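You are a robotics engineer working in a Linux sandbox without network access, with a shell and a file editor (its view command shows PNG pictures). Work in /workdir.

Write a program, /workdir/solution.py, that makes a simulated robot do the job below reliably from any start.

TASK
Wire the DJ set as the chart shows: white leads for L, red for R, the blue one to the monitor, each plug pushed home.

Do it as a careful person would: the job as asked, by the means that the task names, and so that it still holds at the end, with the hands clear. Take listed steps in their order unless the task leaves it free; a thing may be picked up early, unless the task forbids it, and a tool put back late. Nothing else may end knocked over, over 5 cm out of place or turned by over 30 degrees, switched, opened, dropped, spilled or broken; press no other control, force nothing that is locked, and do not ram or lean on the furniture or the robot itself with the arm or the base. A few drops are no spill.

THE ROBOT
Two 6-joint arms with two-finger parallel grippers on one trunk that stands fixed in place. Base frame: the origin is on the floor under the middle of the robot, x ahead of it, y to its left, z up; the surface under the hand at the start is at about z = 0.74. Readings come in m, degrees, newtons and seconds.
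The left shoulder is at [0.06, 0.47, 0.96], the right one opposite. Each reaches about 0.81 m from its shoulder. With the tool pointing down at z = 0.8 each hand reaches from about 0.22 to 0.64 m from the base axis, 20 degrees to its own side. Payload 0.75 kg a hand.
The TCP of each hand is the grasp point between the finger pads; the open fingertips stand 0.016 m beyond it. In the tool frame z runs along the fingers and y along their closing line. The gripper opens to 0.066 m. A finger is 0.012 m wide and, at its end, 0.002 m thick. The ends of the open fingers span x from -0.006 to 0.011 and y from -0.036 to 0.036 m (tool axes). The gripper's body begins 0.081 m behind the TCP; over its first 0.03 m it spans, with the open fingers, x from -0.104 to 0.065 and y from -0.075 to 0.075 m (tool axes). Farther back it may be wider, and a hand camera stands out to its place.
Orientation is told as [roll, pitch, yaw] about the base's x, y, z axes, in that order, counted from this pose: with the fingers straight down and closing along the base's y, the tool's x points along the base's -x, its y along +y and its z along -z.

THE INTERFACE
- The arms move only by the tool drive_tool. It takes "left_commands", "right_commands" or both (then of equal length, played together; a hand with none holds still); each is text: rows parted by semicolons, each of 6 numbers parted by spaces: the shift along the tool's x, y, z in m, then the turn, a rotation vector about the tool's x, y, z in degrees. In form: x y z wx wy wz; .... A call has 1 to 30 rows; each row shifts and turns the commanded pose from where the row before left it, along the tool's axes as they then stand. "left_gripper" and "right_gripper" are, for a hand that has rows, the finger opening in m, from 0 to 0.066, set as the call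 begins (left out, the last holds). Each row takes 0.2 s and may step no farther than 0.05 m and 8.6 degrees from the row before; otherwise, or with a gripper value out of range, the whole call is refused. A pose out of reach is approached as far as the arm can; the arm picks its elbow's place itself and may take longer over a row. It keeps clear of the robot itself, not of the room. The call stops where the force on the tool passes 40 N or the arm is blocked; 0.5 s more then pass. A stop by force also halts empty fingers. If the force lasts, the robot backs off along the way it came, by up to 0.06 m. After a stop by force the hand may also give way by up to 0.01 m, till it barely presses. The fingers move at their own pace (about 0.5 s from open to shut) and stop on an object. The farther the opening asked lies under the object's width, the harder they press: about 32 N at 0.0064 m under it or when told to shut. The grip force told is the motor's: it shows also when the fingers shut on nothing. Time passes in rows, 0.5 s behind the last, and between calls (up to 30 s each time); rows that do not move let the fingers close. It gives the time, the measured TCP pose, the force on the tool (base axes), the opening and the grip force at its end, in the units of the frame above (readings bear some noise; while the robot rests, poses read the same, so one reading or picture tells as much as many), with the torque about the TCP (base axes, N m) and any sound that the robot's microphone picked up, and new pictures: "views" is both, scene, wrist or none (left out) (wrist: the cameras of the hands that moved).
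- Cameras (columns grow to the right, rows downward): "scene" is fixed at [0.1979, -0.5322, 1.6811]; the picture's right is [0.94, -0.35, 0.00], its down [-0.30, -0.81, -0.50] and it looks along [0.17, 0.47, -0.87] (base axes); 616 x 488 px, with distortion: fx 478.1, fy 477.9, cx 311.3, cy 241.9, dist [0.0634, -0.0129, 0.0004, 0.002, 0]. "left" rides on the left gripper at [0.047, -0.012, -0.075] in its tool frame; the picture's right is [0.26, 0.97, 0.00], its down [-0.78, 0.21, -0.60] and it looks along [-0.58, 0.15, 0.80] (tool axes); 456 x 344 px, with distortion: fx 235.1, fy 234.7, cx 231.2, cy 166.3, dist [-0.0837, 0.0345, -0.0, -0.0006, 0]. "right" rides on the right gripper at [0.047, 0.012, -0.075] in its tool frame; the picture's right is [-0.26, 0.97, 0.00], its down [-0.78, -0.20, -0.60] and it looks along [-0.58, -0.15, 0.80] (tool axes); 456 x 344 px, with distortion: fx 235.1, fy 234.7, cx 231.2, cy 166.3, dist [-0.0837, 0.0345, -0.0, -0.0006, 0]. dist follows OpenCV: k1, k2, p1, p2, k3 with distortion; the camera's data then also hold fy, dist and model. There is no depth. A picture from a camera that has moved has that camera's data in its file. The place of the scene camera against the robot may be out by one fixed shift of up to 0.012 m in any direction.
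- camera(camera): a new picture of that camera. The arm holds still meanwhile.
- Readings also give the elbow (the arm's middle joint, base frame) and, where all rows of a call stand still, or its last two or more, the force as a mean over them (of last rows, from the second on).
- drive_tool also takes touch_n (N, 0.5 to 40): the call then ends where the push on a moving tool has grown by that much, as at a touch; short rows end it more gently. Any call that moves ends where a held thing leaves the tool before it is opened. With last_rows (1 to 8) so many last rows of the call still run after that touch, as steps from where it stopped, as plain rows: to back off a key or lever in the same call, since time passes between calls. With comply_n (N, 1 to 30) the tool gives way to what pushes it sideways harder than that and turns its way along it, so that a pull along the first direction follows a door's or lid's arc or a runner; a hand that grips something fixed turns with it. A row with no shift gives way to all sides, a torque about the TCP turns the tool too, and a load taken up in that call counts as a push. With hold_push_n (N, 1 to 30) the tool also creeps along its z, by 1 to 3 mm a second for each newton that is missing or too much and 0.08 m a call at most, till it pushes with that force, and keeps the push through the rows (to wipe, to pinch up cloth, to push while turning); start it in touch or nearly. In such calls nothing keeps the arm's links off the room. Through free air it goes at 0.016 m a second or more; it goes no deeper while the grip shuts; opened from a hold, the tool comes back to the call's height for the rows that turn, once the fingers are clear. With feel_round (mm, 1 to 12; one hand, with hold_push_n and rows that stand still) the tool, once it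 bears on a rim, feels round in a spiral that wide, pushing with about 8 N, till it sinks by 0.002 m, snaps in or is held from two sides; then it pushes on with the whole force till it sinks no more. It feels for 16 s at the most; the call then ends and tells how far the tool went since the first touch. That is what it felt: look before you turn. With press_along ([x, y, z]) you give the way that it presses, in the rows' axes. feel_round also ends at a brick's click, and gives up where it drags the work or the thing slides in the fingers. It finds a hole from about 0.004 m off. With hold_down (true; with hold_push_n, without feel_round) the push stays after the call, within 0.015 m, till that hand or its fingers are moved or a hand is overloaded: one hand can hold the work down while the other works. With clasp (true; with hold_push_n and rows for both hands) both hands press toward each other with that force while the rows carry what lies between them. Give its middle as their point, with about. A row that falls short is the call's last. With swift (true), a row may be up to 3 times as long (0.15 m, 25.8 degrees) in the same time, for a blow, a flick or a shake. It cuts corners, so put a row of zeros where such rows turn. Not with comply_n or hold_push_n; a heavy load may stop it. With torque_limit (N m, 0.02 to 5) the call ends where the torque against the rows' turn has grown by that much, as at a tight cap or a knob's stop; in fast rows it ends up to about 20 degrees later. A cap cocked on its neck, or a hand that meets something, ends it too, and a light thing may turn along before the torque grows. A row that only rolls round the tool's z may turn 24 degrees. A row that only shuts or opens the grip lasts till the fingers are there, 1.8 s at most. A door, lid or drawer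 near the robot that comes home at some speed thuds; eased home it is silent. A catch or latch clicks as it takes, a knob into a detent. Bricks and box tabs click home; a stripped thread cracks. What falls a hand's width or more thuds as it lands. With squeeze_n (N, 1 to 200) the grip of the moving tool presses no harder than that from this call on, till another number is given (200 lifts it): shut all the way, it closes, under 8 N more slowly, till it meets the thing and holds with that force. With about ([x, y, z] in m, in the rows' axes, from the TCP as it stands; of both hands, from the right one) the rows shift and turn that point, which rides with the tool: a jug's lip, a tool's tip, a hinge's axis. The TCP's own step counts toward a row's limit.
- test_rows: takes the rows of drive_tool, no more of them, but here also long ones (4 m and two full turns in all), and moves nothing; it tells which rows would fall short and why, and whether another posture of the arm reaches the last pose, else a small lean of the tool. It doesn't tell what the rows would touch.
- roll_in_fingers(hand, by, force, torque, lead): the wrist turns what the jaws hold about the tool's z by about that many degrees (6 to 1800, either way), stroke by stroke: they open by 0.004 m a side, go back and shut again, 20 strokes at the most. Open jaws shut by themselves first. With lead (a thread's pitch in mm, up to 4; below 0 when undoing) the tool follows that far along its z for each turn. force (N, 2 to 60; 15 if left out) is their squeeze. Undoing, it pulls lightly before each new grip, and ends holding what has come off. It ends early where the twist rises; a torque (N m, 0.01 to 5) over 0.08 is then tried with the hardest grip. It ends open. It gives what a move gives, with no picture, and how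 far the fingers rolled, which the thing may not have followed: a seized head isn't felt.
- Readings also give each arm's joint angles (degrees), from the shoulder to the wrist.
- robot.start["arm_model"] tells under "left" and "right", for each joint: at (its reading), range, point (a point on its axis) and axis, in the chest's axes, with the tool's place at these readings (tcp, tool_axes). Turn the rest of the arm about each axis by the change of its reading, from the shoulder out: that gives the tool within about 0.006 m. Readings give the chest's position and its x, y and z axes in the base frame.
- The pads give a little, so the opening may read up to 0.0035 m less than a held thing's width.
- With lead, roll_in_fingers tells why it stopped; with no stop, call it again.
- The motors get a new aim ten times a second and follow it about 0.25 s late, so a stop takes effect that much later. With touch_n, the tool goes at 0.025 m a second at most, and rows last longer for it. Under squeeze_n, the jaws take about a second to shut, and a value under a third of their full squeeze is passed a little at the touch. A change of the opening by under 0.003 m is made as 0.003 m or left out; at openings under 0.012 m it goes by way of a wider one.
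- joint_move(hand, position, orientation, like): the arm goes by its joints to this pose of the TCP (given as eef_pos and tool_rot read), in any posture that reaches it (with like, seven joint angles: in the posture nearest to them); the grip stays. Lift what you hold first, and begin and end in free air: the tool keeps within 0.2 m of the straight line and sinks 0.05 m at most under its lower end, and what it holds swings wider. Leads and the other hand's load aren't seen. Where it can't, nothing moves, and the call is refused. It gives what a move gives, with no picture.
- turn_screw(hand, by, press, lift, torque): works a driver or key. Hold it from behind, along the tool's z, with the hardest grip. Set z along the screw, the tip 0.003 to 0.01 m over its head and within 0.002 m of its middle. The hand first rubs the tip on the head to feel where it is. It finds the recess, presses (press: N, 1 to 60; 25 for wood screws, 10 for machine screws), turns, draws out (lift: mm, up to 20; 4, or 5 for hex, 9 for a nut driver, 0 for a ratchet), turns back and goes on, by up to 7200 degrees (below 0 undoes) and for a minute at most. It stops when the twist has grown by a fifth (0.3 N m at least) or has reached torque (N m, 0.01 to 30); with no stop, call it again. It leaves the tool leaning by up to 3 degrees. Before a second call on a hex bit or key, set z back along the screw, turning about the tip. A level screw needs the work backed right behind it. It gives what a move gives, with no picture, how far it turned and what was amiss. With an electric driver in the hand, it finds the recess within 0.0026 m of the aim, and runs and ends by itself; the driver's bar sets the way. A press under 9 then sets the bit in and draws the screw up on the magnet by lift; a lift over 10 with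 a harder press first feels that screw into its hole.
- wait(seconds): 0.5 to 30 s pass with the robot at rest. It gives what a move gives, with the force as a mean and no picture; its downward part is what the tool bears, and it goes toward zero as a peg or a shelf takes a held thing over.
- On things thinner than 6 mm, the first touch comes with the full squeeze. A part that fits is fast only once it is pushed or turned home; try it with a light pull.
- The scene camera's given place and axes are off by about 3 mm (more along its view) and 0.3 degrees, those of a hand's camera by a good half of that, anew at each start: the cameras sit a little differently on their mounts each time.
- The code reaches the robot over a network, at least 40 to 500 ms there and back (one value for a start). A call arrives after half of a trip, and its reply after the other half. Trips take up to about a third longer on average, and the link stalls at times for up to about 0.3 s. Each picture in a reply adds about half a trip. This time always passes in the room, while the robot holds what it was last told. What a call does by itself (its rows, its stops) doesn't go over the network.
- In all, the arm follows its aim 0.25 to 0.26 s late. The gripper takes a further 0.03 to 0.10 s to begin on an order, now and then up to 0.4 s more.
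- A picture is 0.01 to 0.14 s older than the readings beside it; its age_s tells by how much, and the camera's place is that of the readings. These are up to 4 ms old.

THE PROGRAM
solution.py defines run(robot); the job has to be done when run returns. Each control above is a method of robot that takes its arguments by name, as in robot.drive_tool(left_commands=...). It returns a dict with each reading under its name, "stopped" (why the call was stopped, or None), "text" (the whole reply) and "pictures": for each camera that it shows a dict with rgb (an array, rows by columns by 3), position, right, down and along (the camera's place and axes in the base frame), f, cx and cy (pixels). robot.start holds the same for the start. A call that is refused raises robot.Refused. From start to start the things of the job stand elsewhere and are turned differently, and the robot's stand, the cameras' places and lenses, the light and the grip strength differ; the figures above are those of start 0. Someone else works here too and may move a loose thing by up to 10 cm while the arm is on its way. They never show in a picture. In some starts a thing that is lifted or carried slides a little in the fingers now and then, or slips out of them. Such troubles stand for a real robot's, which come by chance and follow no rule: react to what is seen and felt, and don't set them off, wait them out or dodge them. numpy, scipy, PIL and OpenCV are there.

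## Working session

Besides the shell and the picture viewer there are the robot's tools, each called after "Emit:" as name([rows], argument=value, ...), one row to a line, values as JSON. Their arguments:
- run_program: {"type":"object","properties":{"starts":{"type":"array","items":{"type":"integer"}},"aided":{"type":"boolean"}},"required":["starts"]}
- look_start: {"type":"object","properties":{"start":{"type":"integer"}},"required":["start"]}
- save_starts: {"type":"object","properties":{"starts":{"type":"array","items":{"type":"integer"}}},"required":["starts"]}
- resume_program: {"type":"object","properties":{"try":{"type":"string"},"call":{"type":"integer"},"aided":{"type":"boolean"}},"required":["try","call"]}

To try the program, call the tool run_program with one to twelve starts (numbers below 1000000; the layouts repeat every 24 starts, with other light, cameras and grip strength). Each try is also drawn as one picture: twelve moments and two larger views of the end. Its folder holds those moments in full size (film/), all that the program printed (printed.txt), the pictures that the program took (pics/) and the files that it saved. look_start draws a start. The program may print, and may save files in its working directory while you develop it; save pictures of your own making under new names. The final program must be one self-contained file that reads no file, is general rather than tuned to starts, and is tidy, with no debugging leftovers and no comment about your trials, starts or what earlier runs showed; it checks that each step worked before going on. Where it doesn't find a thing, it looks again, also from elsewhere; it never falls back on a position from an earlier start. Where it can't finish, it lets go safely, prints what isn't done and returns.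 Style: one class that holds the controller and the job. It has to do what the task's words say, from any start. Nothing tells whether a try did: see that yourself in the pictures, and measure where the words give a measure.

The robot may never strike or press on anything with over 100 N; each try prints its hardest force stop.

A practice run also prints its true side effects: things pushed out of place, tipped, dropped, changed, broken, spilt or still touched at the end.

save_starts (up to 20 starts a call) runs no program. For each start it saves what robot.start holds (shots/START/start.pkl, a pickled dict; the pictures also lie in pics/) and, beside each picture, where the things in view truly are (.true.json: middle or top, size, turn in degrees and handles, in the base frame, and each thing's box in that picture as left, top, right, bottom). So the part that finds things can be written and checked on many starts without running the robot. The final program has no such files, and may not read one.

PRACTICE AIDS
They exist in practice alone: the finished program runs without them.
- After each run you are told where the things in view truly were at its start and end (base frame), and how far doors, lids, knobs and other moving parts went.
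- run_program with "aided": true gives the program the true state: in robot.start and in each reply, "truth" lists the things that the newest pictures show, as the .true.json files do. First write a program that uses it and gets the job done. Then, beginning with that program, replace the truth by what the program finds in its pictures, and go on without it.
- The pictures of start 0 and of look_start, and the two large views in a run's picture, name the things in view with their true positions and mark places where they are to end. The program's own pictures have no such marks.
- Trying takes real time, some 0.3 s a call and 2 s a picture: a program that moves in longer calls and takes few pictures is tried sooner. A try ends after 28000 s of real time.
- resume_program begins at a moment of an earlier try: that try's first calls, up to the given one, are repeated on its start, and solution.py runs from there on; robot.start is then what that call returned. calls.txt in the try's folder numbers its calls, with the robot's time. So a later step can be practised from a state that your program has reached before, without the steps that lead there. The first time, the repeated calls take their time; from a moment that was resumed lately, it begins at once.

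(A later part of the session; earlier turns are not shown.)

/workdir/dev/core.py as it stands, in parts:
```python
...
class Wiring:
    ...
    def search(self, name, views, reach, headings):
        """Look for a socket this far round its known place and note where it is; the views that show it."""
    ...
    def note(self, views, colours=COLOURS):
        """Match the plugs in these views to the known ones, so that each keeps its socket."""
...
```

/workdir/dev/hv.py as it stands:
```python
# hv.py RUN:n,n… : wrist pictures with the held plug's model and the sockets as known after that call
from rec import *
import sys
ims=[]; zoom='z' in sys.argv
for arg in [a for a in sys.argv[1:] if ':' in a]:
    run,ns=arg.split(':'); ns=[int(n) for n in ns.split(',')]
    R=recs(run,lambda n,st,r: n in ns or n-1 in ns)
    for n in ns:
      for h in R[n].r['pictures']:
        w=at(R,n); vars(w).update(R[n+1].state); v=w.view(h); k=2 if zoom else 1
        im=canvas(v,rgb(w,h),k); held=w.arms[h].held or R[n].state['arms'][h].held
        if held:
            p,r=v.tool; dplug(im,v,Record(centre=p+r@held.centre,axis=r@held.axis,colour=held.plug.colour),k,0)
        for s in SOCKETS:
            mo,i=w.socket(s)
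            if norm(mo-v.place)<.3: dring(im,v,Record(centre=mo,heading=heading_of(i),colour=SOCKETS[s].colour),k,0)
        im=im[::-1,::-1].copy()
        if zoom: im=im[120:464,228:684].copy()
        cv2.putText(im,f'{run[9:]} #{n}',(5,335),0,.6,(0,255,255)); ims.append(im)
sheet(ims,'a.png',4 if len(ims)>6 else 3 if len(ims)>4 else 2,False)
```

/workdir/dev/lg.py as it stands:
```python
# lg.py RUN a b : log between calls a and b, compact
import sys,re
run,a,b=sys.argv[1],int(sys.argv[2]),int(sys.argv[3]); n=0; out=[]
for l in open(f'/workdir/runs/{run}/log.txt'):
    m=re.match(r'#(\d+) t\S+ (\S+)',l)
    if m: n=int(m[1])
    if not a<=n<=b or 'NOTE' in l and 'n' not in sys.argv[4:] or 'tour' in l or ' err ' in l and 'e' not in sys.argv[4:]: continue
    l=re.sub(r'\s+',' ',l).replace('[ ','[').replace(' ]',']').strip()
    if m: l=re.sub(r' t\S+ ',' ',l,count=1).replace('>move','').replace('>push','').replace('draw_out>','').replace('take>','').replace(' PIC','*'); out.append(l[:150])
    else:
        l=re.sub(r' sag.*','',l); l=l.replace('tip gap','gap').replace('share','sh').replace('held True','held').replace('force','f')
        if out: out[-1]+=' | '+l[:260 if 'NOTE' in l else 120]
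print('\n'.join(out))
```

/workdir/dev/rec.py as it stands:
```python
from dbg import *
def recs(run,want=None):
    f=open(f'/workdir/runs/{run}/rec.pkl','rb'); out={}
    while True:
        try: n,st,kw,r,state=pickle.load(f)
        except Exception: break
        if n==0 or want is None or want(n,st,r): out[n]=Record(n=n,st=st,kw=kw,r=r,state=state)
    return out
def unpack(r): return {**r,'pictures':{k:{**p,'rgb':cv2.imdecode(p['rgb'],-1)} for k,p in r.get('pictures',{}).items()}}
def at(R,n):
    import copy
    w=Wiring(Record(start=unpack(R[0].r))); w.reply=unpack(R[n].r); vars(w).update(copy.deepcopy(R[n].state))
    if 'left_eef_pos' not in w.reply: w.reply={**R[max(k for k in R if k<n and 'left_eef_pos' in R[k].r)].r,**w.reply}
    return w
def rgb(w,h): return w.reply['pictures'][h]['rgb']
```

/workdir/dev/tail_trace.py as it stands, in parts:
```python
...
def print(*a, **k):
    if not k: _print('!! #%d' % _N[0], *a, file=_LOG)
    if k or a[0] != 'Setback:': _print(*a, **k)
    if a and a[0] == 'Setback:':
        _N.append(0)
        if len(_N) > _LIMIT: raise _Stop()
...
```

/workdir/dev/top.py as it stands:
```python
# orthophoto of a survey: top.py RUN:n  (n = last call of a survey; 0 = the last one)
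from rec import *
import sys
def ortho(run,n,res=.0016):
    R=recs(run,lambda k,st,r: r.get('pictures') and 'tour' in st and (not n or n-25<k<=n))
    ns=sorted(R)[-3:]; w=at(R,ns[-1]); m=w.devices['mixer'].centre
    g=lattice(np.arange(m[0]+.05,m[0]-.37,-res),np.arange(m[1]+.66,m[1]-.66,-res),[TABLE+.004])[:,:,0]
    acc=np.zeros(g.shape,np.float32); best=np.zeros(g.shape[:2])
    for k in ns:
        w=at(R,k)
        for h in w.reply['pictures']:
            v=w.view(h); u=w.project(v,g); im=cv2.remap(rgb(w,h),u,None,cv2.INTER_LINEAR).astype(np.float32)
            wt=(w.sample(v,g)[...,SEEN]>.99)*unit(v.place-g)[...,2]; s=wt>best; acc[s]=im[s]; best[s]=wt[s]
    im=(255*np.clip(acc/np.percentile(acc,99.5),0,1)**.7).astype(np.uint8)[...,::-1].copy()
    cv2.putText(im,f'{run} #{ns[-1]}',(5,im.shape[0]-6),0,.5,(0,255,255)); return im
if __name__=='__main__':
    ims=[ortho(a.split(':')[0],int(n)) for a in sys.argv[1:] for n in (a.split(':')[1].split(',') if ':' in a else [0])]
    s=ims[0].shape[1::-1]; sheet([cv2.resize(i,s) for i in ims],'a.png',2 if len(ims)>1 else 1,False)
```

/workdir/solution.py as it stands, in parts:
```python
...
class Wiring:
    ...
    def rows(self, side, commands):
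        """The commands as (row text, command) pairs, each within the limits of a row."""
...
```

View /workdir/v/a.png

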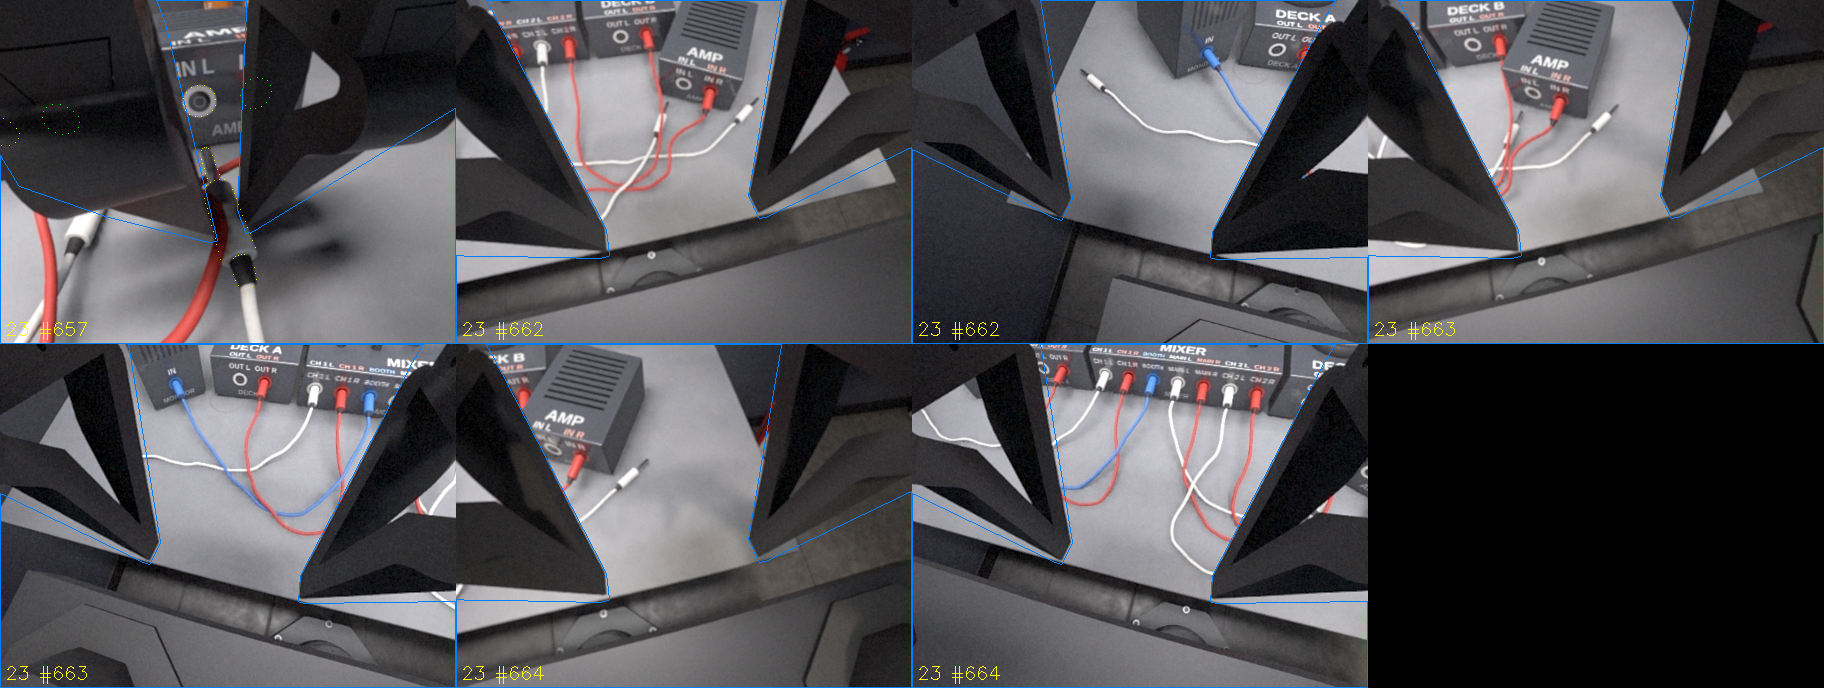

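```bash
cd /workdir/dev; cat > x.py <<'E'
from rec import *
R=recs('015_start23',lambda n,st,r: 657<n<663)
K=[R[n].kw for n in range(658,663)]
for k in K: k.pop('views',None)
last=K.pop(); rows=last['right_commands'].split(';'); print(len(rows))
for i in range(0,len(rows),3): K.append(dict(right_commands=';'.join(rows[i:i+3]),right_gripper=.066))
open('/workdir/solution.py','w').write('''
def run(robot):
    K=%r
    for k in K[:8]:
        r=robot.drive_tool(views="both",**k); print(r["right_eef_pos"],r["right_wrist_force"],[t["centre"] for t in r["truth"] if t["name"]=="red plug" and t["centre"][1]<-.17])
'''%K)
E
python3 x.py; sed -n 655,663p ../runs/015_start23/calls.txt
```

```text
10
655 1362.0 s drive_tool
656 1363.4 s drive_tool
657 1365.4 s drive_tool
658 1368.0 s drive_tool
659 1369.8 s drive_tool
660 1372.1 s drive_tool
661 1373.9 s drive_tool
662 1376.5 s drive_tool
663 1379.0 s drive_tool
```

Emit:
resume_program(try="015_start23", call=657, aided=true)

```text
start 23: the program ran to its end; ended at 1378 s after 8 calls; force stops 3, the hardest at 61 N; side effects: none; picture: runs/016_start23/film.png
truly, at the start (base frame, m): white lead middle [0.469, 0.123, 0.746]; white plug middle [0.503, 0.381, 0.747], turned -36.0 degrees; white plug middle [0.51, -0.151, 0.747], turned 178.0 degrees; red lead middle [0.449, 0.265, 0.744]; red plug middle [0.433, 0.549, 0.747], turned 5.0 degrees; red plug middle [0.465, -0.018, 0.751], turned -162.0 degrees; white lead middle [0.475, 0.046, 0.743]; white plug middle [0.543, 0.322, 0.747], turned 131.0 degrees; white plug middle [0.416, -0.232, 0.747], turned -2.0 degrees; red lead middle [0.4, 0.147, 0.743]; red plug middle [0.392, 0.431, 0.747], turned 176.0 degrees; red plug middle [0.409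, -0.137, 0.747], turned 177.0 degrees; blue lead middle [0.361, 0.068, 0.743]; blue plug middle [0.356, 0.352, 0.747], turned 5.0 degrees; blue plug middle [0.364, -0.216, 0.747], turned 179.0 degrees; white lead middle [0.323, 0.186, 0.743]
truly, at the end (base frame, m): white lead middle [0.396, 0.004, 0.751]; white plug middle [0.568, 0.17, 0.785], turned 88.0 degrees; white plug middle [0.408, -0.25, 0.747], turned -146.0 degrees; red lead middle [0.424, -0.038, 0.77]; red plug middle [0.567, 0.125, 0.785], turned 82.0 degrees; red plug middle [0.525, -0.228, 0.785], turned -103.0 degrees; white lead middle [0.435, 0.49, 0.751]; white plug middle [0.487, 0.748, 0.747], turned -33.0 degrees; white plug middle [0.568, 0.306, 0.785], turned -91.0 degrees; red lead middle [0.417, 0.312, 0.761]; red plug middle [0.567, 0.393, 0.785], turned -88.0 degrees; red plug middle [0.567, 0.261, 0.785], turned -92.0 degrees; blue lead middle [0.425, 0.348, 0.763]; blue plug middle [0.541, 0.548, 0.785], turned -53.0 degrees; blue plug middle [0.568, 0.216, 0.785], turned -95.0 degrees; white lead middle [0.38, 0.02, 0.759]
[0.4051, -0.2055, 0.7858] [9.7, -1.8, 2.1] [[0.541, -0.247, 0.785]]
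[0.4042, -0.2058, 0.7675] [7.3, -3.8, 7.5] [[0.541, -0.247, 0.785]]
[0.4074, -0.2083, 0.7682] [3.4, -0.5, 0.9] [[0.541, -0.247, 0.785]]
[0.4017, -0.2127, 0.817] [13.3, 1.6, -5.7] [[0.541, -0.247, 0.785]]
[0.3571, -0.1712, 0.8643] [-0.4, 0.5, -3.4] [[0.525, -0.228, 0.785]]
[0.2905, -0.1148, 0.9312] [-4.2, -5.2, -1.2] [[0.525, -0.228, 0.785]]
[0.2243, -0.0583, 1.0019] [-2.9, -6.7, -2.3] [[0.525, -0.228, 0.785]]
[0.2235, -0.0573, 1.0029] [-2.3, -4.3, -1.3] [[0.525, -0.228, 0.785]]
```

```bash
cd /workdir/runs/016_start23; ls pics | tail -20; python3 - <<'E'
import cv2,glob,numpy as np
W=sorted(glob.glob('pics/*right.png'))[-8:]; S=sorted(glob.glob('pics/*scene.png'))[-8:]
a=[cv2.imread(W[k])[::-1,::-1] for k in (0,2,3,4)]; b=[cv2.resize(cv2.imread(S[k])[90:262,230:458],(456,344),interpolation=cv2.INTER_CUBIC) for k in (0,2,3,4)]
im=np.vstack([np.hstack(a),np.hstack(b)]); cv2.imwrite('/workdir/v/a.png',(255*(im/255)**.7).astype(np.uint8))
E
```

```text
717_right.json
717_right.png
717_scene.json
717_scene.png
718_right.json
718_right.png
718_scene.json
718_scene.png
719_right.json
719_right.png
719_scene.json
719_scene.png
720_right.json
720_right.png
720_scene.json
720_scene.png
721_right.json
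721_right.png
721_scene.json
721_scene.png
```

View /workdir/v/a.png

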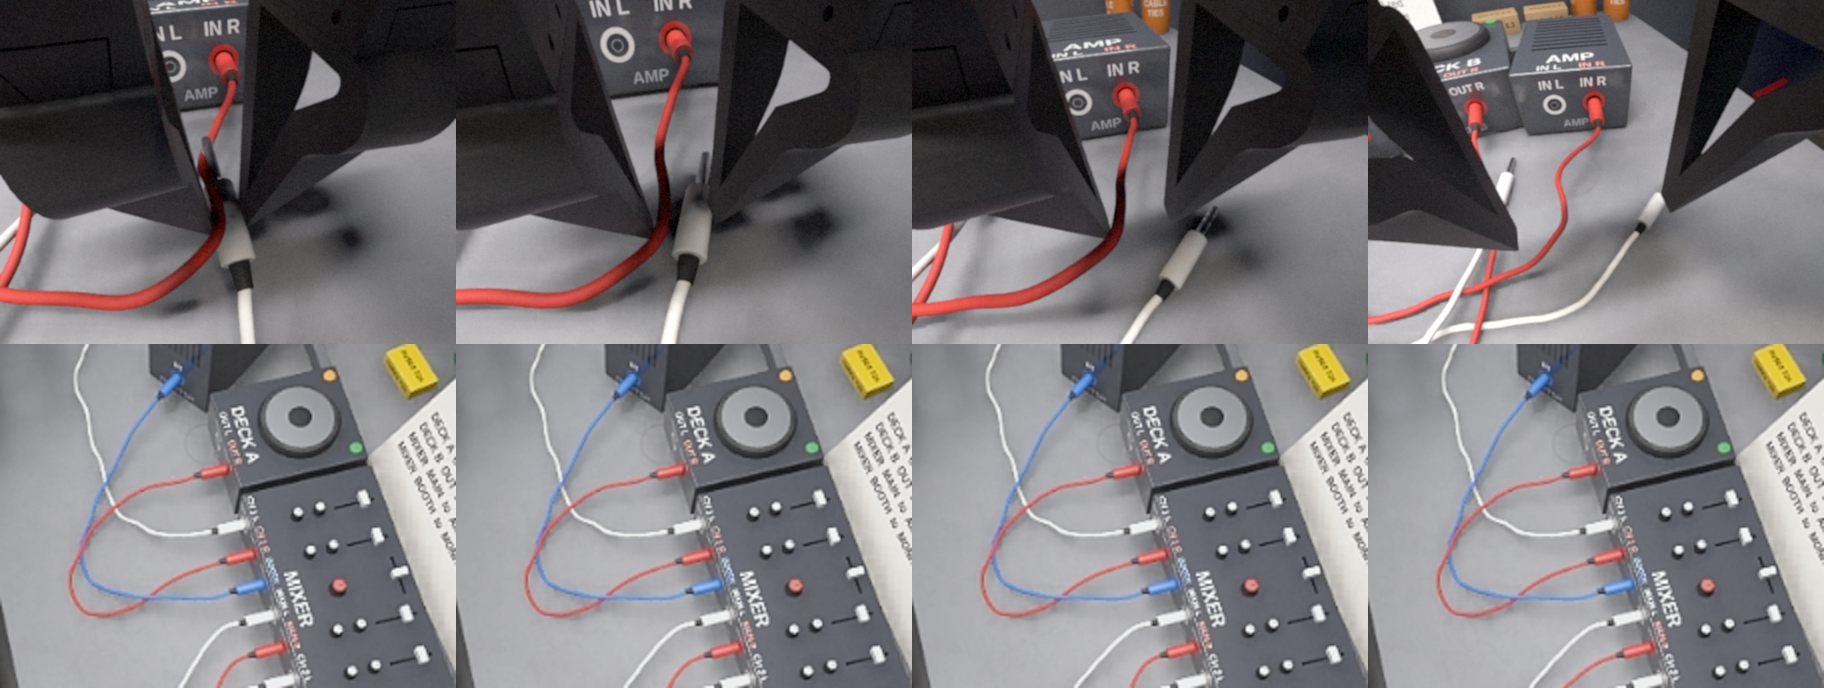

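```bash
cd /workdir/dev; cat > x.py <<'E'
import glob,re
for d in sorted(glob.glob('/workdir/runs/015*')):
    L=open(d+'/log.txt').read().split('\n'); print(d[-8:]); note={}; k=0
    for l in L:
        if l.startswith('== PAIRS'): m=[float(v) for v in re.search(r'mixer \[(.*)\]',l)[1].split()]
        if l.startswith('  NOTE'):
            for t in l.split()[1:]:
                if ':' in t: note[t.split(':')[0]]=t.split(':')[1]
        if l.startswith('== RESULT'): note.pop(cur,None)
        if l.startswith('== NEXT'):
            cur=l.split()[3].split(':')[0]
            if cur in 'aL aR bL bR pL pR MON'.split() and 'draw' not in l and k<7:
                k+=1; left=cur[0] in 'aM'
                print('   ',cur,'|',*['%s:%d,%d,%s'%(n,int(v.split(',')[0])-m[0],int(v.split(',')[1])-m[1],v.split(',')[2]) for n,v in note.items() if n[0] in ('aM' if left else 'bp')])
E
python3 x.py; OMP_NUM_THREADS=1 python3 top.py 015_start5 015_start12 015_start18 015_start11 015_start3 015_start2
```

```text
5_start0
    MON | MON:-270,471,97 aL:-163,508,60 aR:-250,533,95
    bR | bL:-227,-534,-88 bR:-265,-550,-90 pL:-110,-451,-67 pR:-131,-514,-84
    aR | aL:-163,508,60 aR:-250,533,95
    bL | bL:-227,-534,-88 pL:-110,-451,-67 pR:-131,-514,-84
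    aL | aL:-163,510,63
    pR | pL:-110,-451,-67 pR:-131,-514,-84
    pL | pL:-116,-459,-72
_start11
    aL | MON:-184,500,85 aL:-289,530,88 aR:-123,531,83
    bR | bL:-228,-535,-90 bR:-268,-550,-91 pL:-109,-446,-71 pR:-157,-491,-79
    bL | bL:-228,-535,-90 pL:-109,-446,-71 pR:-157,-491,-79
    MON | MON:-184,500,85 aR:-123,531,83
    pR | bL:-119,-206,2 pL:-109,-446,-71 pR:-157,-491,-79
    aR | aR:-124,530,83
    bL | bL:-116,-224,-4 pL:-109,-446,-71
_start12
    MON | MON:-232,487,89 aL:-115,555,67 aR:-170,524,89
    bL | bL:-182,-537,-75 bR:-192,-463,89 pL:-23,334,9 pR:-115,-491,-72
    aR | aL:-115,555,67 aR:-171,523,90
    aL | aL:-118,554,69
    pR | bR:-202,-469,96 pL:-9,339,23 pR:-115,-492,-72
    pL | bR:-202,-469,96 pL:-9,338,23
_start18
    bR | bL:-249,-530,-93 bR:-308,-541,-97 pL:-133,-139,-77 pR:-90,-513,-87
    aL | MON:-238,510,97 aR:-129,555,77 aL:-291,497,163
    aL | MON:-239,511,97 aR:-130,555,76 aL:-294,255,126
    bL | bL:-249,-530,-93 pL:-133,-138,-76 pR:-90,-513,-86
    MON | MON:-239,512,99 aR:-130,560,75
5_start2
    bR | bL:-226,-535,-87 bR:-270,-555,-87 pL:-143,-463,-84 pR:-157,-481,-81
    bL | bL:-226,-535,-86 pL:-143,-463,-84 pR:-158,-481,-81
    aR | MON:-204,490,77 aL:-165,485,81 aR:-224,540,96
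    MON | MON:-191,483,84 aL:-167,487,71
    MON | MON:-191,470,79 aL:-173,472,69
    aL | MON:-183,468,69 aL:-165,469,66
    pR | pL:-143,-463,-84 pR:-157,-481,-81
_start23
    bR | bL:-268,-524,-95 bR:-327,-537,-103 pL:-94,-408,-70 pR:-171,-339,-57
    bL | bL:-268,-525,-95 pL:-94,-408,-71 pR:-170,-339,-58
    MON | MON:-233,486,89 aL:-92,568,58 aR:-193,537,83
    aR | aL:-92,568,58 aR:-193,537,84
    pR | bL:-114,-223,2 pL:-94,-408,-71 pR:-182,-331,-51
    pL | bL:-87,-256,-1 pL:-94,-408,-70
    pL | bL:-164,-261,-33 pL:-171,-410,-54
5_start3
    bR | bL:-185,-535,-83 bR:-264,-558,-89 pL:-87,-462,-75 pR:-127,-483,-78
    MON | MON:-232,487,89 aL:-87,566,74 aR:-145,522,90
    bL | bL:-184,-534,-83 pL:-88,-462,-76 pR:-127,-483,-78
    aR | aL:-87,566,74 aR:-145,522,90
    pR | pL:-87,-462,-76 pR:-127,-483,-78
    pL | pL:-87,-462,-76 pR:-6,-430,0
    aL | aL:-87,566,72
5_start5
    bL | bL:-266,-510,-95 bR:-226,-550,-89 pL:-56,-440,-58 pR:-136,-472,-70
    bR | bR:-269,-443,-70 pL:-56,-440,-58 pR:-136,-472,-70
    MON | MON:-211,491,85 aL:-169,565,96 aR:-98,536,66
    aL | aL:-169,565,96 aR:-98,536,66
    pR | pL:-56,-440,-57 pR:-136,-472,-70
    aR | aR:-101,529,69
    pL | pL:-56,-440,-58
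```

View /workdir/v/a.png

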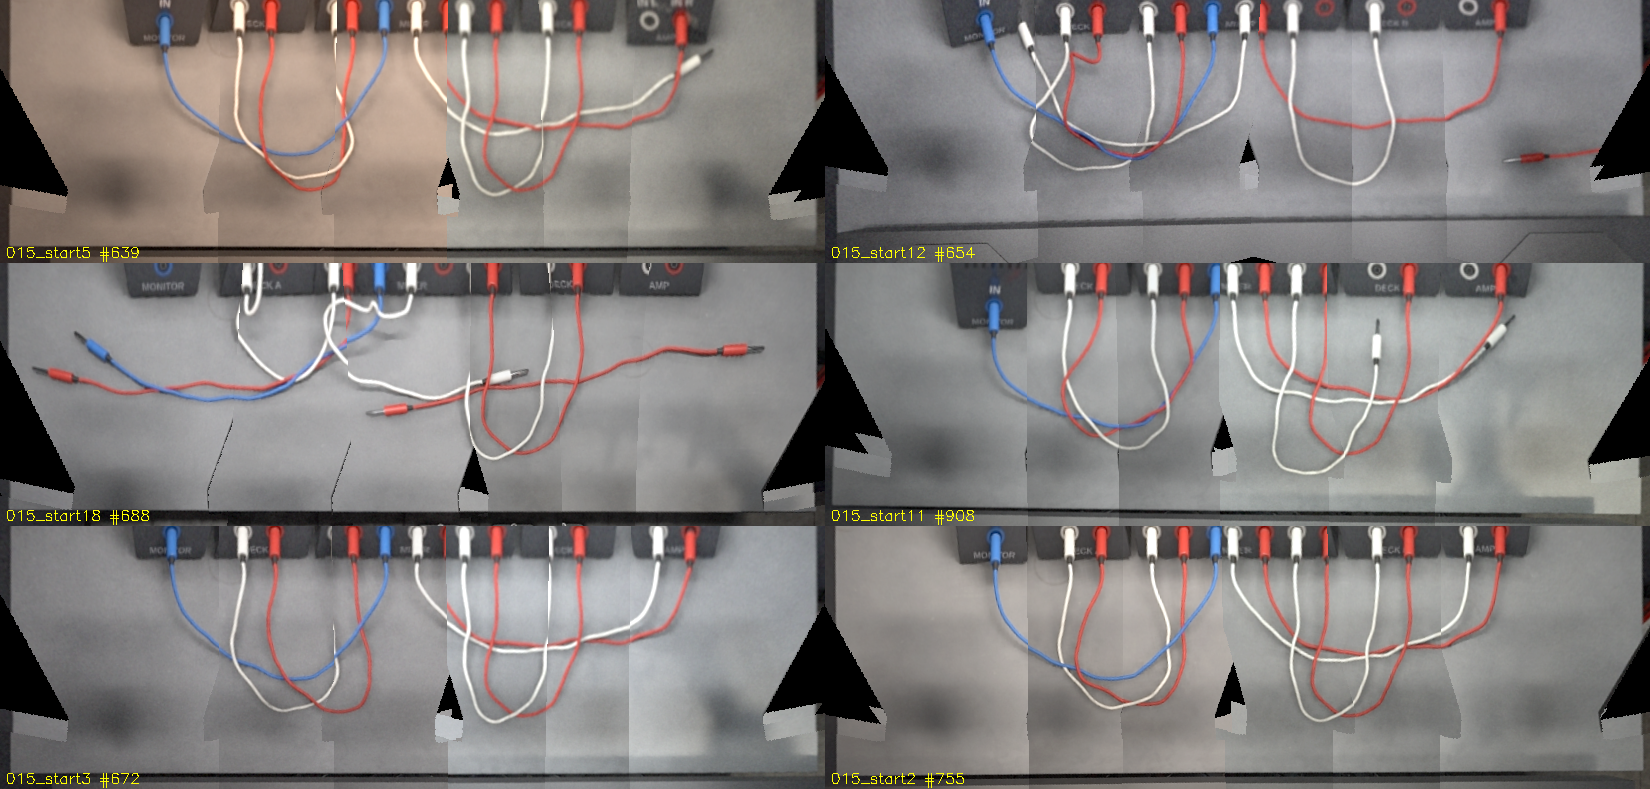

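```bash
cd /workdir/dev; python3 ov.py 015_start18 | cut -c1-220; grep "== PAIRS\|== NEXT\|== LAID" ../runs/015_start18/log.txt | head -24 | cut -c1-200; OMP_NUM_THREADS=1 python3 top.py 015_start18:12,42,70,112,150,215
```

```text
-- 015_start18 bR^ bL^ MON^ aL^ aR^ pR^ pL^ mL 1L 1L 1L mR mR mR 1R~ 1R BOO 2L 2R 1L~ mR mR mR~ 1L bR aL~ aL bL MON~
    #141 1L:480,59,-65 e0.97 | #142 a white moved
    #153 1L:481,59,-69 e0.97 | #154 a white moved
    #158 1L:478,63,-71 e0.97 | #167 misgrip white
    #171 mR:470,118,86 e0.69 | #172 a red moved
    #176 mR:469,120,85 e0.73 | #177 a red moved
    #180 mR:469,120,-86 e0.87 | #181 a red moved
    #362 mR:468,125,92 e0.66 | #371 misgrip red
    #374 mR:486,119,85 e0.64 | #382 misgrip red
    #462 aL:291,616,163 e0.95 | #512 this grip does not reach DECK A OUT L laid 378,369,0?
    #525 aL:288,374,126 e0.88 | STOP #572 push_home>push 40 N | IN
    DECK A OUT L in gap -17.5
    #629 MON:343,631,99 e0.64 | #681 this grip does not reach MONITOR IN laid 498,444,0?
== PAIRS MON:365,279,97 aL:385,294,121 aR:453,463,86 1L:526,-207,-101 1R:456,-81,-82 BOO:413,-268,-85 mL:533,411,92 mR:492,408,89 2L:324,372,91 2R:277,288,90 bL:335,-177,-89 bR:279,-262,-90 pL:550,-13
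== NEXT #14 bR:279,-262,-90 draw missing
== LAID bR:277,-431,-90? mate 2R:277,116,90?
== NEXT #29 bL:335,-178,-89 draw missing
== LAID bL:337,-431,-90? mate 2L:329,116,91?
== NEXT #41 MON:365,279,97 draw missing
== LAID MON:337,644,90? mate BOO:383,99,-85?
== NEXT #53 aL:386,296,119 draw missing
== LAID aL:297,644,90? mate 1L:439,115,-75?
== NEXT #65 aR:453,463,86 draw missing
== LAID aR:457,644,90? mate 1R:456,97,-90?
== NEXT #77 pR:475,-140,-90 draw missing
== LAID pR:477,-431,-90? mate mR:487,116,89?
== NEXT #91 pL:549,-138,-91 draw missing
== LAID pL:497,-331,-90? mate mL:523,215,87?
== NEXT #111 mL:523,219,86 ease 0.81 missing
== NEXT #141 1L:480,59,-65 ease 0.97 missing
== NEXT #153 1L:481,59,-69 ease 0.97 missing
== NEXT #158 1L:478,63,-71 ease 0.97 missing
== NEXT #171 mR:470,118,86 ease 0.69 missing
== NEXT #176 mR:469,120,85 ease 0.73 missing
== NEXT #180 mR:469,120,-86 ease 0.87 missing
== NEXT #189 1R:445,95,-91 ease 0.97 missing
== LAID 1R:497,193,-90? mate aR:458,644,90
```

View /workdir/v/a.png

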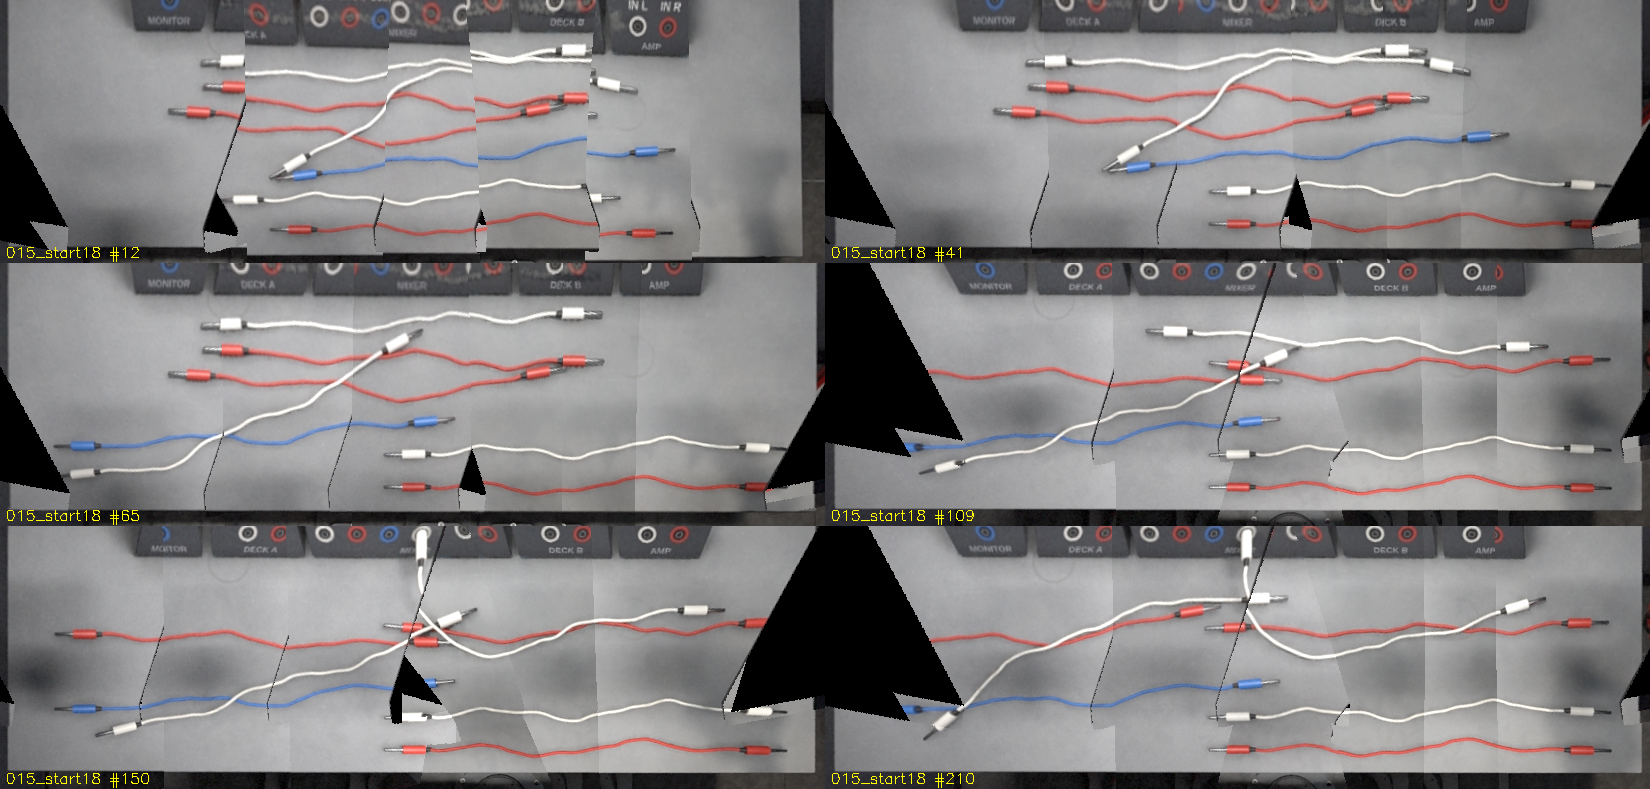

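```bash
cd /workdir/dev; python3 ov.py 015_start12 | cut -c1-200; grep "== PAIRS\|== NEXT\|== LAID" ../runs/015_start12/log.txt | head -22 | cut -c1-260; OMP_NUM_THREADS=1 python3 top.py 015_start12:15,48,58,90,118,145
```

```text
-- 015_start12 bL^ bR^ bR^ bR^ MON^ aR^ pR^ aL^ mL 1L mR mR mR 2R 2R 2R 1R BOO pR^ 2L~ 2L mR MON bL aR aL pR pL
    #31 bR:210,-95,92 draw | STOP #37 draw_out>take>pick>lift>move blk | #37 a slipped right hand
    #42 bR:207,-97,96 draw | STOP #50 draw_out>take>pick>lift>move blk | #50 a slipped right hand
    #233 mR:436,197,87 e-1.85 miss[bL pL] | #234 a red moved
    #238 mR:437,196,86 e-1.94 miss[bL pL] | #239 a red moved
    #243 mR:437,196,87 e-1.87 miss[bL pL] | #244 a red moved
    #248 2R:425,174,84 e-2.10 miss[bL pL] | #248 a red plug is out of reach
    #251 2R:439,178,84 e-2.38 miss[bL] | #251 a red plug is out of reach
    #255 2R:424,173,83 e-1.96 miss[bL] | #255 a red plug is out of reach
    #348 2L:238,-162,100 e0.77 miss[2R bL] | #392 this grip does not reach CH 2 L laid 299,-49,0?
    #651 pL:475,363,23 e-2.48 miss[2R] | #651 a white plug is out of reach
== PAIRS MON:248,215,90 aL:406,148,85 aR:311,348,90 1L:430,-397,-86 1R:310,-200,-89 BOO:226,-328,-92 mL:413,256,93 mR:367,340,92 2L:213,350,92 2R:197,219,93 bL:212,-192,-92 bR:266,-319,-85 pL:430,-293,-87 pR:384,-199,-100 mixer [484.3  24.1 783.9]
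== NEXT #11 bL:212,-192,-92 draw missing
== LAID bL:259,-526,-90? mate 2L:230,20,93?
== NEXT #31 bR:210,-95,92 draw missing
== NEXT #42 bR:207,-97,96 draw missing
== NEXT #55 bR:207,-96,97 draw missing
== LAID bR:339,-426,90? mate 2R:316,-627,-82
== NEXT #68 MON:248,216,91 draw missing
== LAID MON:259,549,90? mate BOO:238,2,-92?
== NEXT #81 aR:311,348,90 draw missing
== LAID aR:319,549,90? mate 1R:312,2,-91?
== NEXT #95 pR:384,-199,-98 draw missing
== LAID pR:399,-526,-90? mate mR:378,21,92?
== NEXT #109 aL:408,102,85 draw missing
== LAID aL:379,574,60? mate 1L:410,28,-87?
== NEXT #140 mL:386,174,-59 ease 0.86 missing 2R:316,-627,-82? bL:264,-527,-89? pL:430,-293,-87?
== NEXT #182 1L:378,61,-63 ease 0.95 missing 2R:316,-627,-82? bL:264,-527,-89?
== NEXT #233 mR:436,197,87 ease -1.85 missing bL:264,-527,-89? pL:474,359,7?
== NEXT #238 mR:437,196,86 ease -1.94 missing bL:264,-527,-89? pL:474,359,7?
== NEXT #243 mR:437,196,87 ease -1.87 missing bL:264,-527,-89? pL:474,359,7?
== NEXT #248 2R:425,174,84 ease -2.10 missing bL:264,-527,-89? pL:474,359,7?
== NEXT #251 2R:439,178,84 ease -2.38 missing bL:264,-527,-89?Traceback (most recent call last):
  File "/workdir/dev/top.py", line 17, in <module>
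    ims=[ortho(a.split(':')[0],int(n)) for a in sys.argv[1:] for n in (a.split(':')[1].split(',') if ':' in a else [0])]
         ~~~~~^^^^^^^^^^^^^^^^^^^^^^^^
  File "/workdir/dev/top.py", line 6, in ortho
    ns=sorted(R)[-3:]; w=at(R,ns[-1]); m=w.devices['mixer'].centre
                                         ~~~~~~~~~^^^^^^^^^
KeyError: 'mixer'
```

View /workdir/v/a.png

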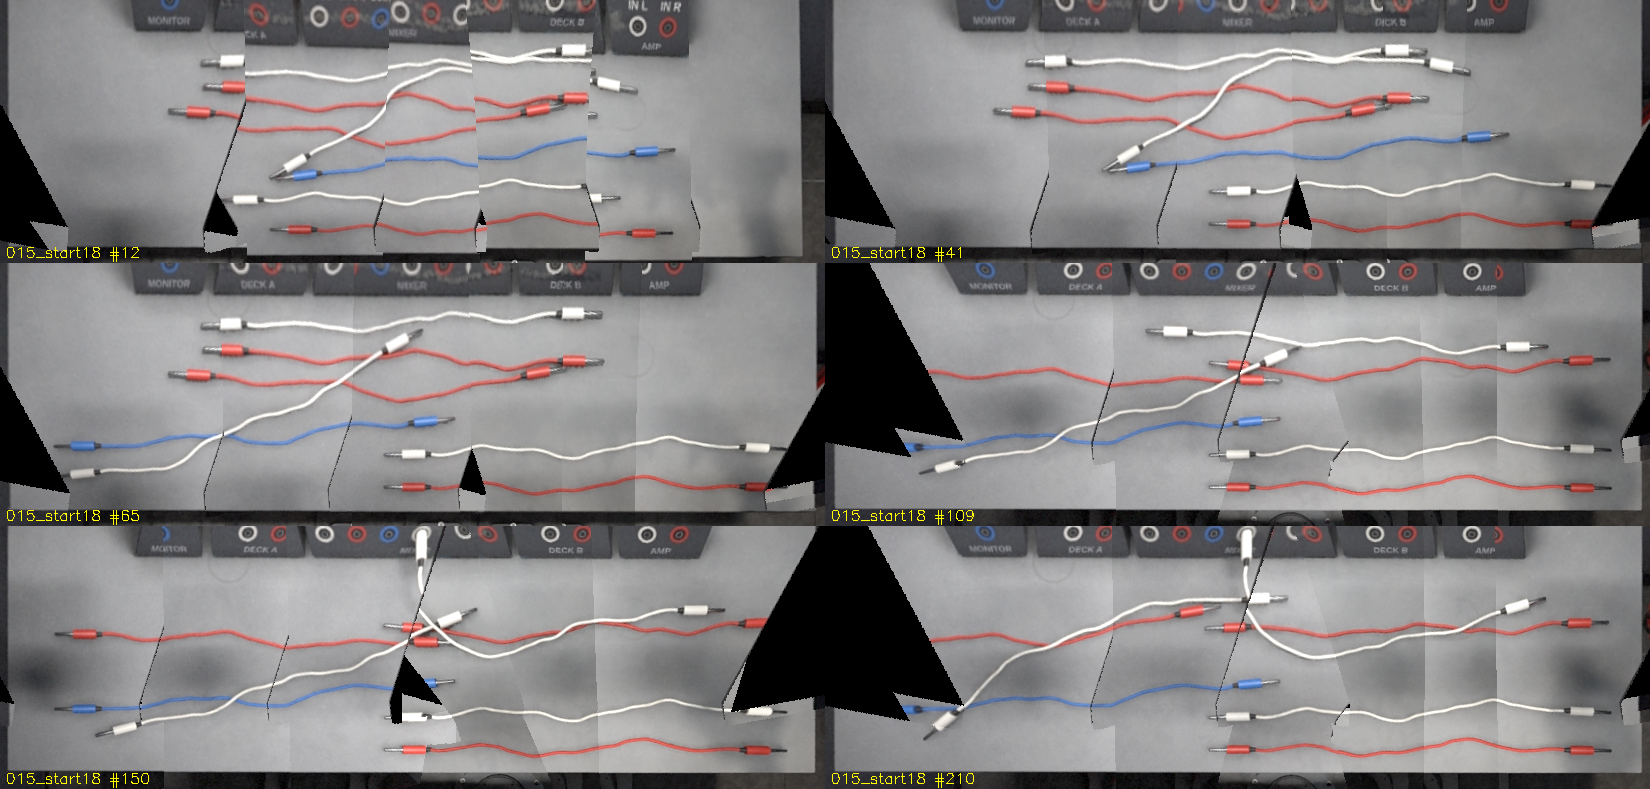

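```bash
cd /workdir/dev; sed -i 's/w=at(R,ns\[-1\]); m=w.devices/w=at(R,ns[-1]) if R[ns[-1]].state["devices"] else cal(run,R,ns[-1]); m=w.devices/' top.py; cat top.py | head -16; python3 lg.py 015_start12 11 52 | cut -c1-190
```

```text
# orthophoto of a survey: top.py RUN:n  (n = last call of a survey; 0 = the last one)
from rec import *
import sys
def ortho(run,n,res=.0016):
    R=recs(run,lambda k,st,r: r.get('pictures') and 'tour' in st and (not n or n-25<k<=n))
    ns=sorted(R)[-3:]; w=at(R,ns[-1]) if R[ns[-1]].state["devices"] else cal(run,R,ns[-1]); m=w.devices['mixer'].centre
    g=lattice(np.arange(m[0]+.05,m[0]-.37,-res),np.arange(m[1]+.66,m[1]-.66,-res),[TABLE+.004])[:,:,0]
    acc=np.zeros(g.shape,np.float32); best=np.zeros(g.shape[:2])
    for k in ns:
        w=at(R,k)
        for h in w.reply['pictures']:
            v=w.view(h); u=w.project(v,g); im=cv2.remap(rgb(w,h),u,None,cv2.INTER_LINEAR).astype(np.float32)
            wt=(w.sample(v,g)[...,SEEN]>.99)*unit(v.place-g)[...,2]; s=wt>best; acc[s]=im[s]; best[s]=wt[s]
    im=(255*np.clip(acc/np.percentile(acc,99.5),0,1)**.7).astype(np.uint8)[...,::-1].copy()
    cv2.putText(im,f'{run} #{ns[-1]}',(5,im.shape[0]-6),0,.5,(0,255,255)); return im
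if __name__=='__main__':
#12 pick>travel l[230.4 450.3 999.6] F[4 -1 0] o66.0
#13 pick>travel r[236.4 -186.1 824.7] F[-2 -5 1] o40.0* | spot [-1. 26.] True
#14 pick r[222.9 -208.6 786.] F[0 0 1] o26.0*
#15 pick>feel r[214.1 -203.9 765.8] F[4 -2 19] o25.3
#16 pick>grip r[213.5 -203. 763.8] F[4 0 11] o12.5
#17 pick>lift r[242.3 -155.8 813.2] F[-1 -1 -4] o12.5* | held [1.7 -0.5 10.5] tilt 1.4 yaw -0.2 tip [-45.6 -0.7 11.7] sh 0.71
#18 lay_down>travel r[249.6 -530.7 780.3] F[1 0 3] o12.5
#19 lay_down>feel r[249.5 -530.6 762.9] F[1 -2 10] o12.5
#20 lay_down>release>grip r[249.9 -530.7 761.5] F[2 -2 9] o25.3
#21 lay_down>release r[261.1 -519.5 813.] F[-1 0 -4] o25.5 | == LAID bL:259,-526,-90? mate 2L:230,20,93?
#25 survey>look_at>travel l[168.1 279.8 969.5] F[2 -5 -2] o66.0*
#26 survey>look_at>travel l[230. 447.8 1000.6] F[-3 0 -3] o66.0
#27 survey>look_at>travel r[260.1 -532.9 978.6] F[-4 2 0] o65.6* | == NEXT #31 bR:210,-95,92 draw missing
#32 pick>travel l[231.4 448.5 999.5] F[6 0 2] o66.0
#33 pick>travel r[240.1 -129.5 820.9] F[-3 -5 1] o39.6* | spot [-1. 20.] True
#34 pick r[221.5 -101.5 786.5] F[-1 -1 2] o19.6*
#35 pick>feel r[214.3 -101.4 767.1] F[2 -4 14] o19.1
#36 pick>grip r[213.5 -101.4 767.1] F[1 -3 12] o11.9
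#37 pick>lift r[216.6 -134.4 769.7] F[0 0 0] o0.0* STOP stopped in row 3 (right hand): the held thing left the tool; the commanded pose is now the mea | !! #37 Setback: a plug slipped out of
#38 let_go r[199.6 -129.3 815.4] F[3 5 -2] o0.0
#39 let_go>anchor r[198.3 -131.5 814.8] F[1 2 -1] o0.0 | == NEXT #42 bR:207,-97,96 draw missing
#43 pick>travel l[231.1 448.2 998.7] F[6 -1 1] o66.0
#44 pick>travel r[239.8 -126.5 825.] F[-3 -4 1] o40.0* | spot [3. 26.] True
#45 pick r[221.8 -98.8 786.1] F[-3 -5 2] o26.0*
#46 pick>feel r[215.6 -99.2 770.6] F[7 -2 20] o24.9
#47 pick>feel r[215.6 -99.1 770.7] F[4 -7 19] o24.9
#48 pick>feel r[215.7 -99.1 770.6] F[4 -7 21] o24.6
#49 pick>grip r[214.4 -97.8 768.6] F[3 -4 17] o10.8
#50 pick>lift r[220.2 -127. 770.8] F[0 -1 1] o0.0* STOP stopped in row 3 (right hand): the held thing left the tool; the commanded pose is now the mea | !! #50 Setback: a plug slipped out of
#51 let_go r[204. -122.3 816.2] F[4 4 -2] o0.0
#52 let_go>anchor r[202.4 -125. 815.3] F[3 4 -1] o0.0
```

```bash
cd /workdir/dev; sed -i 's/w=at(R,ns\[-1\]) if R\[ns\[-1\]\].state\["devices"\] else cal(run,R,ns\[-1\]); m=/w=at(R,ns[-1]); m=/' top.py;  OMP_NUM_THREADS=1 python3 top.py 015_start12:31,68,95,109,140,182; cp ../v/a.png /tmp/t.png; python3 hv.py 015_start12:13,14,33,34 ; python3 - <<'E'
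import cv2,numpy as np
a=cv2.imread('/tmp/t.png'); b=cv2.imread('/workdir/v/a.png'); h=b.shape[0]//2; b=np.hstack([b[:h],b[h:]]); b=cv2.resize(b,(a.shape[1],int(b.shape[0]*a.shape[1]/b.shape[1])))
cv2.imwrite('/workdir/v/a.png',np.vstack([a,b]))
E
```

```text
(no output)
```

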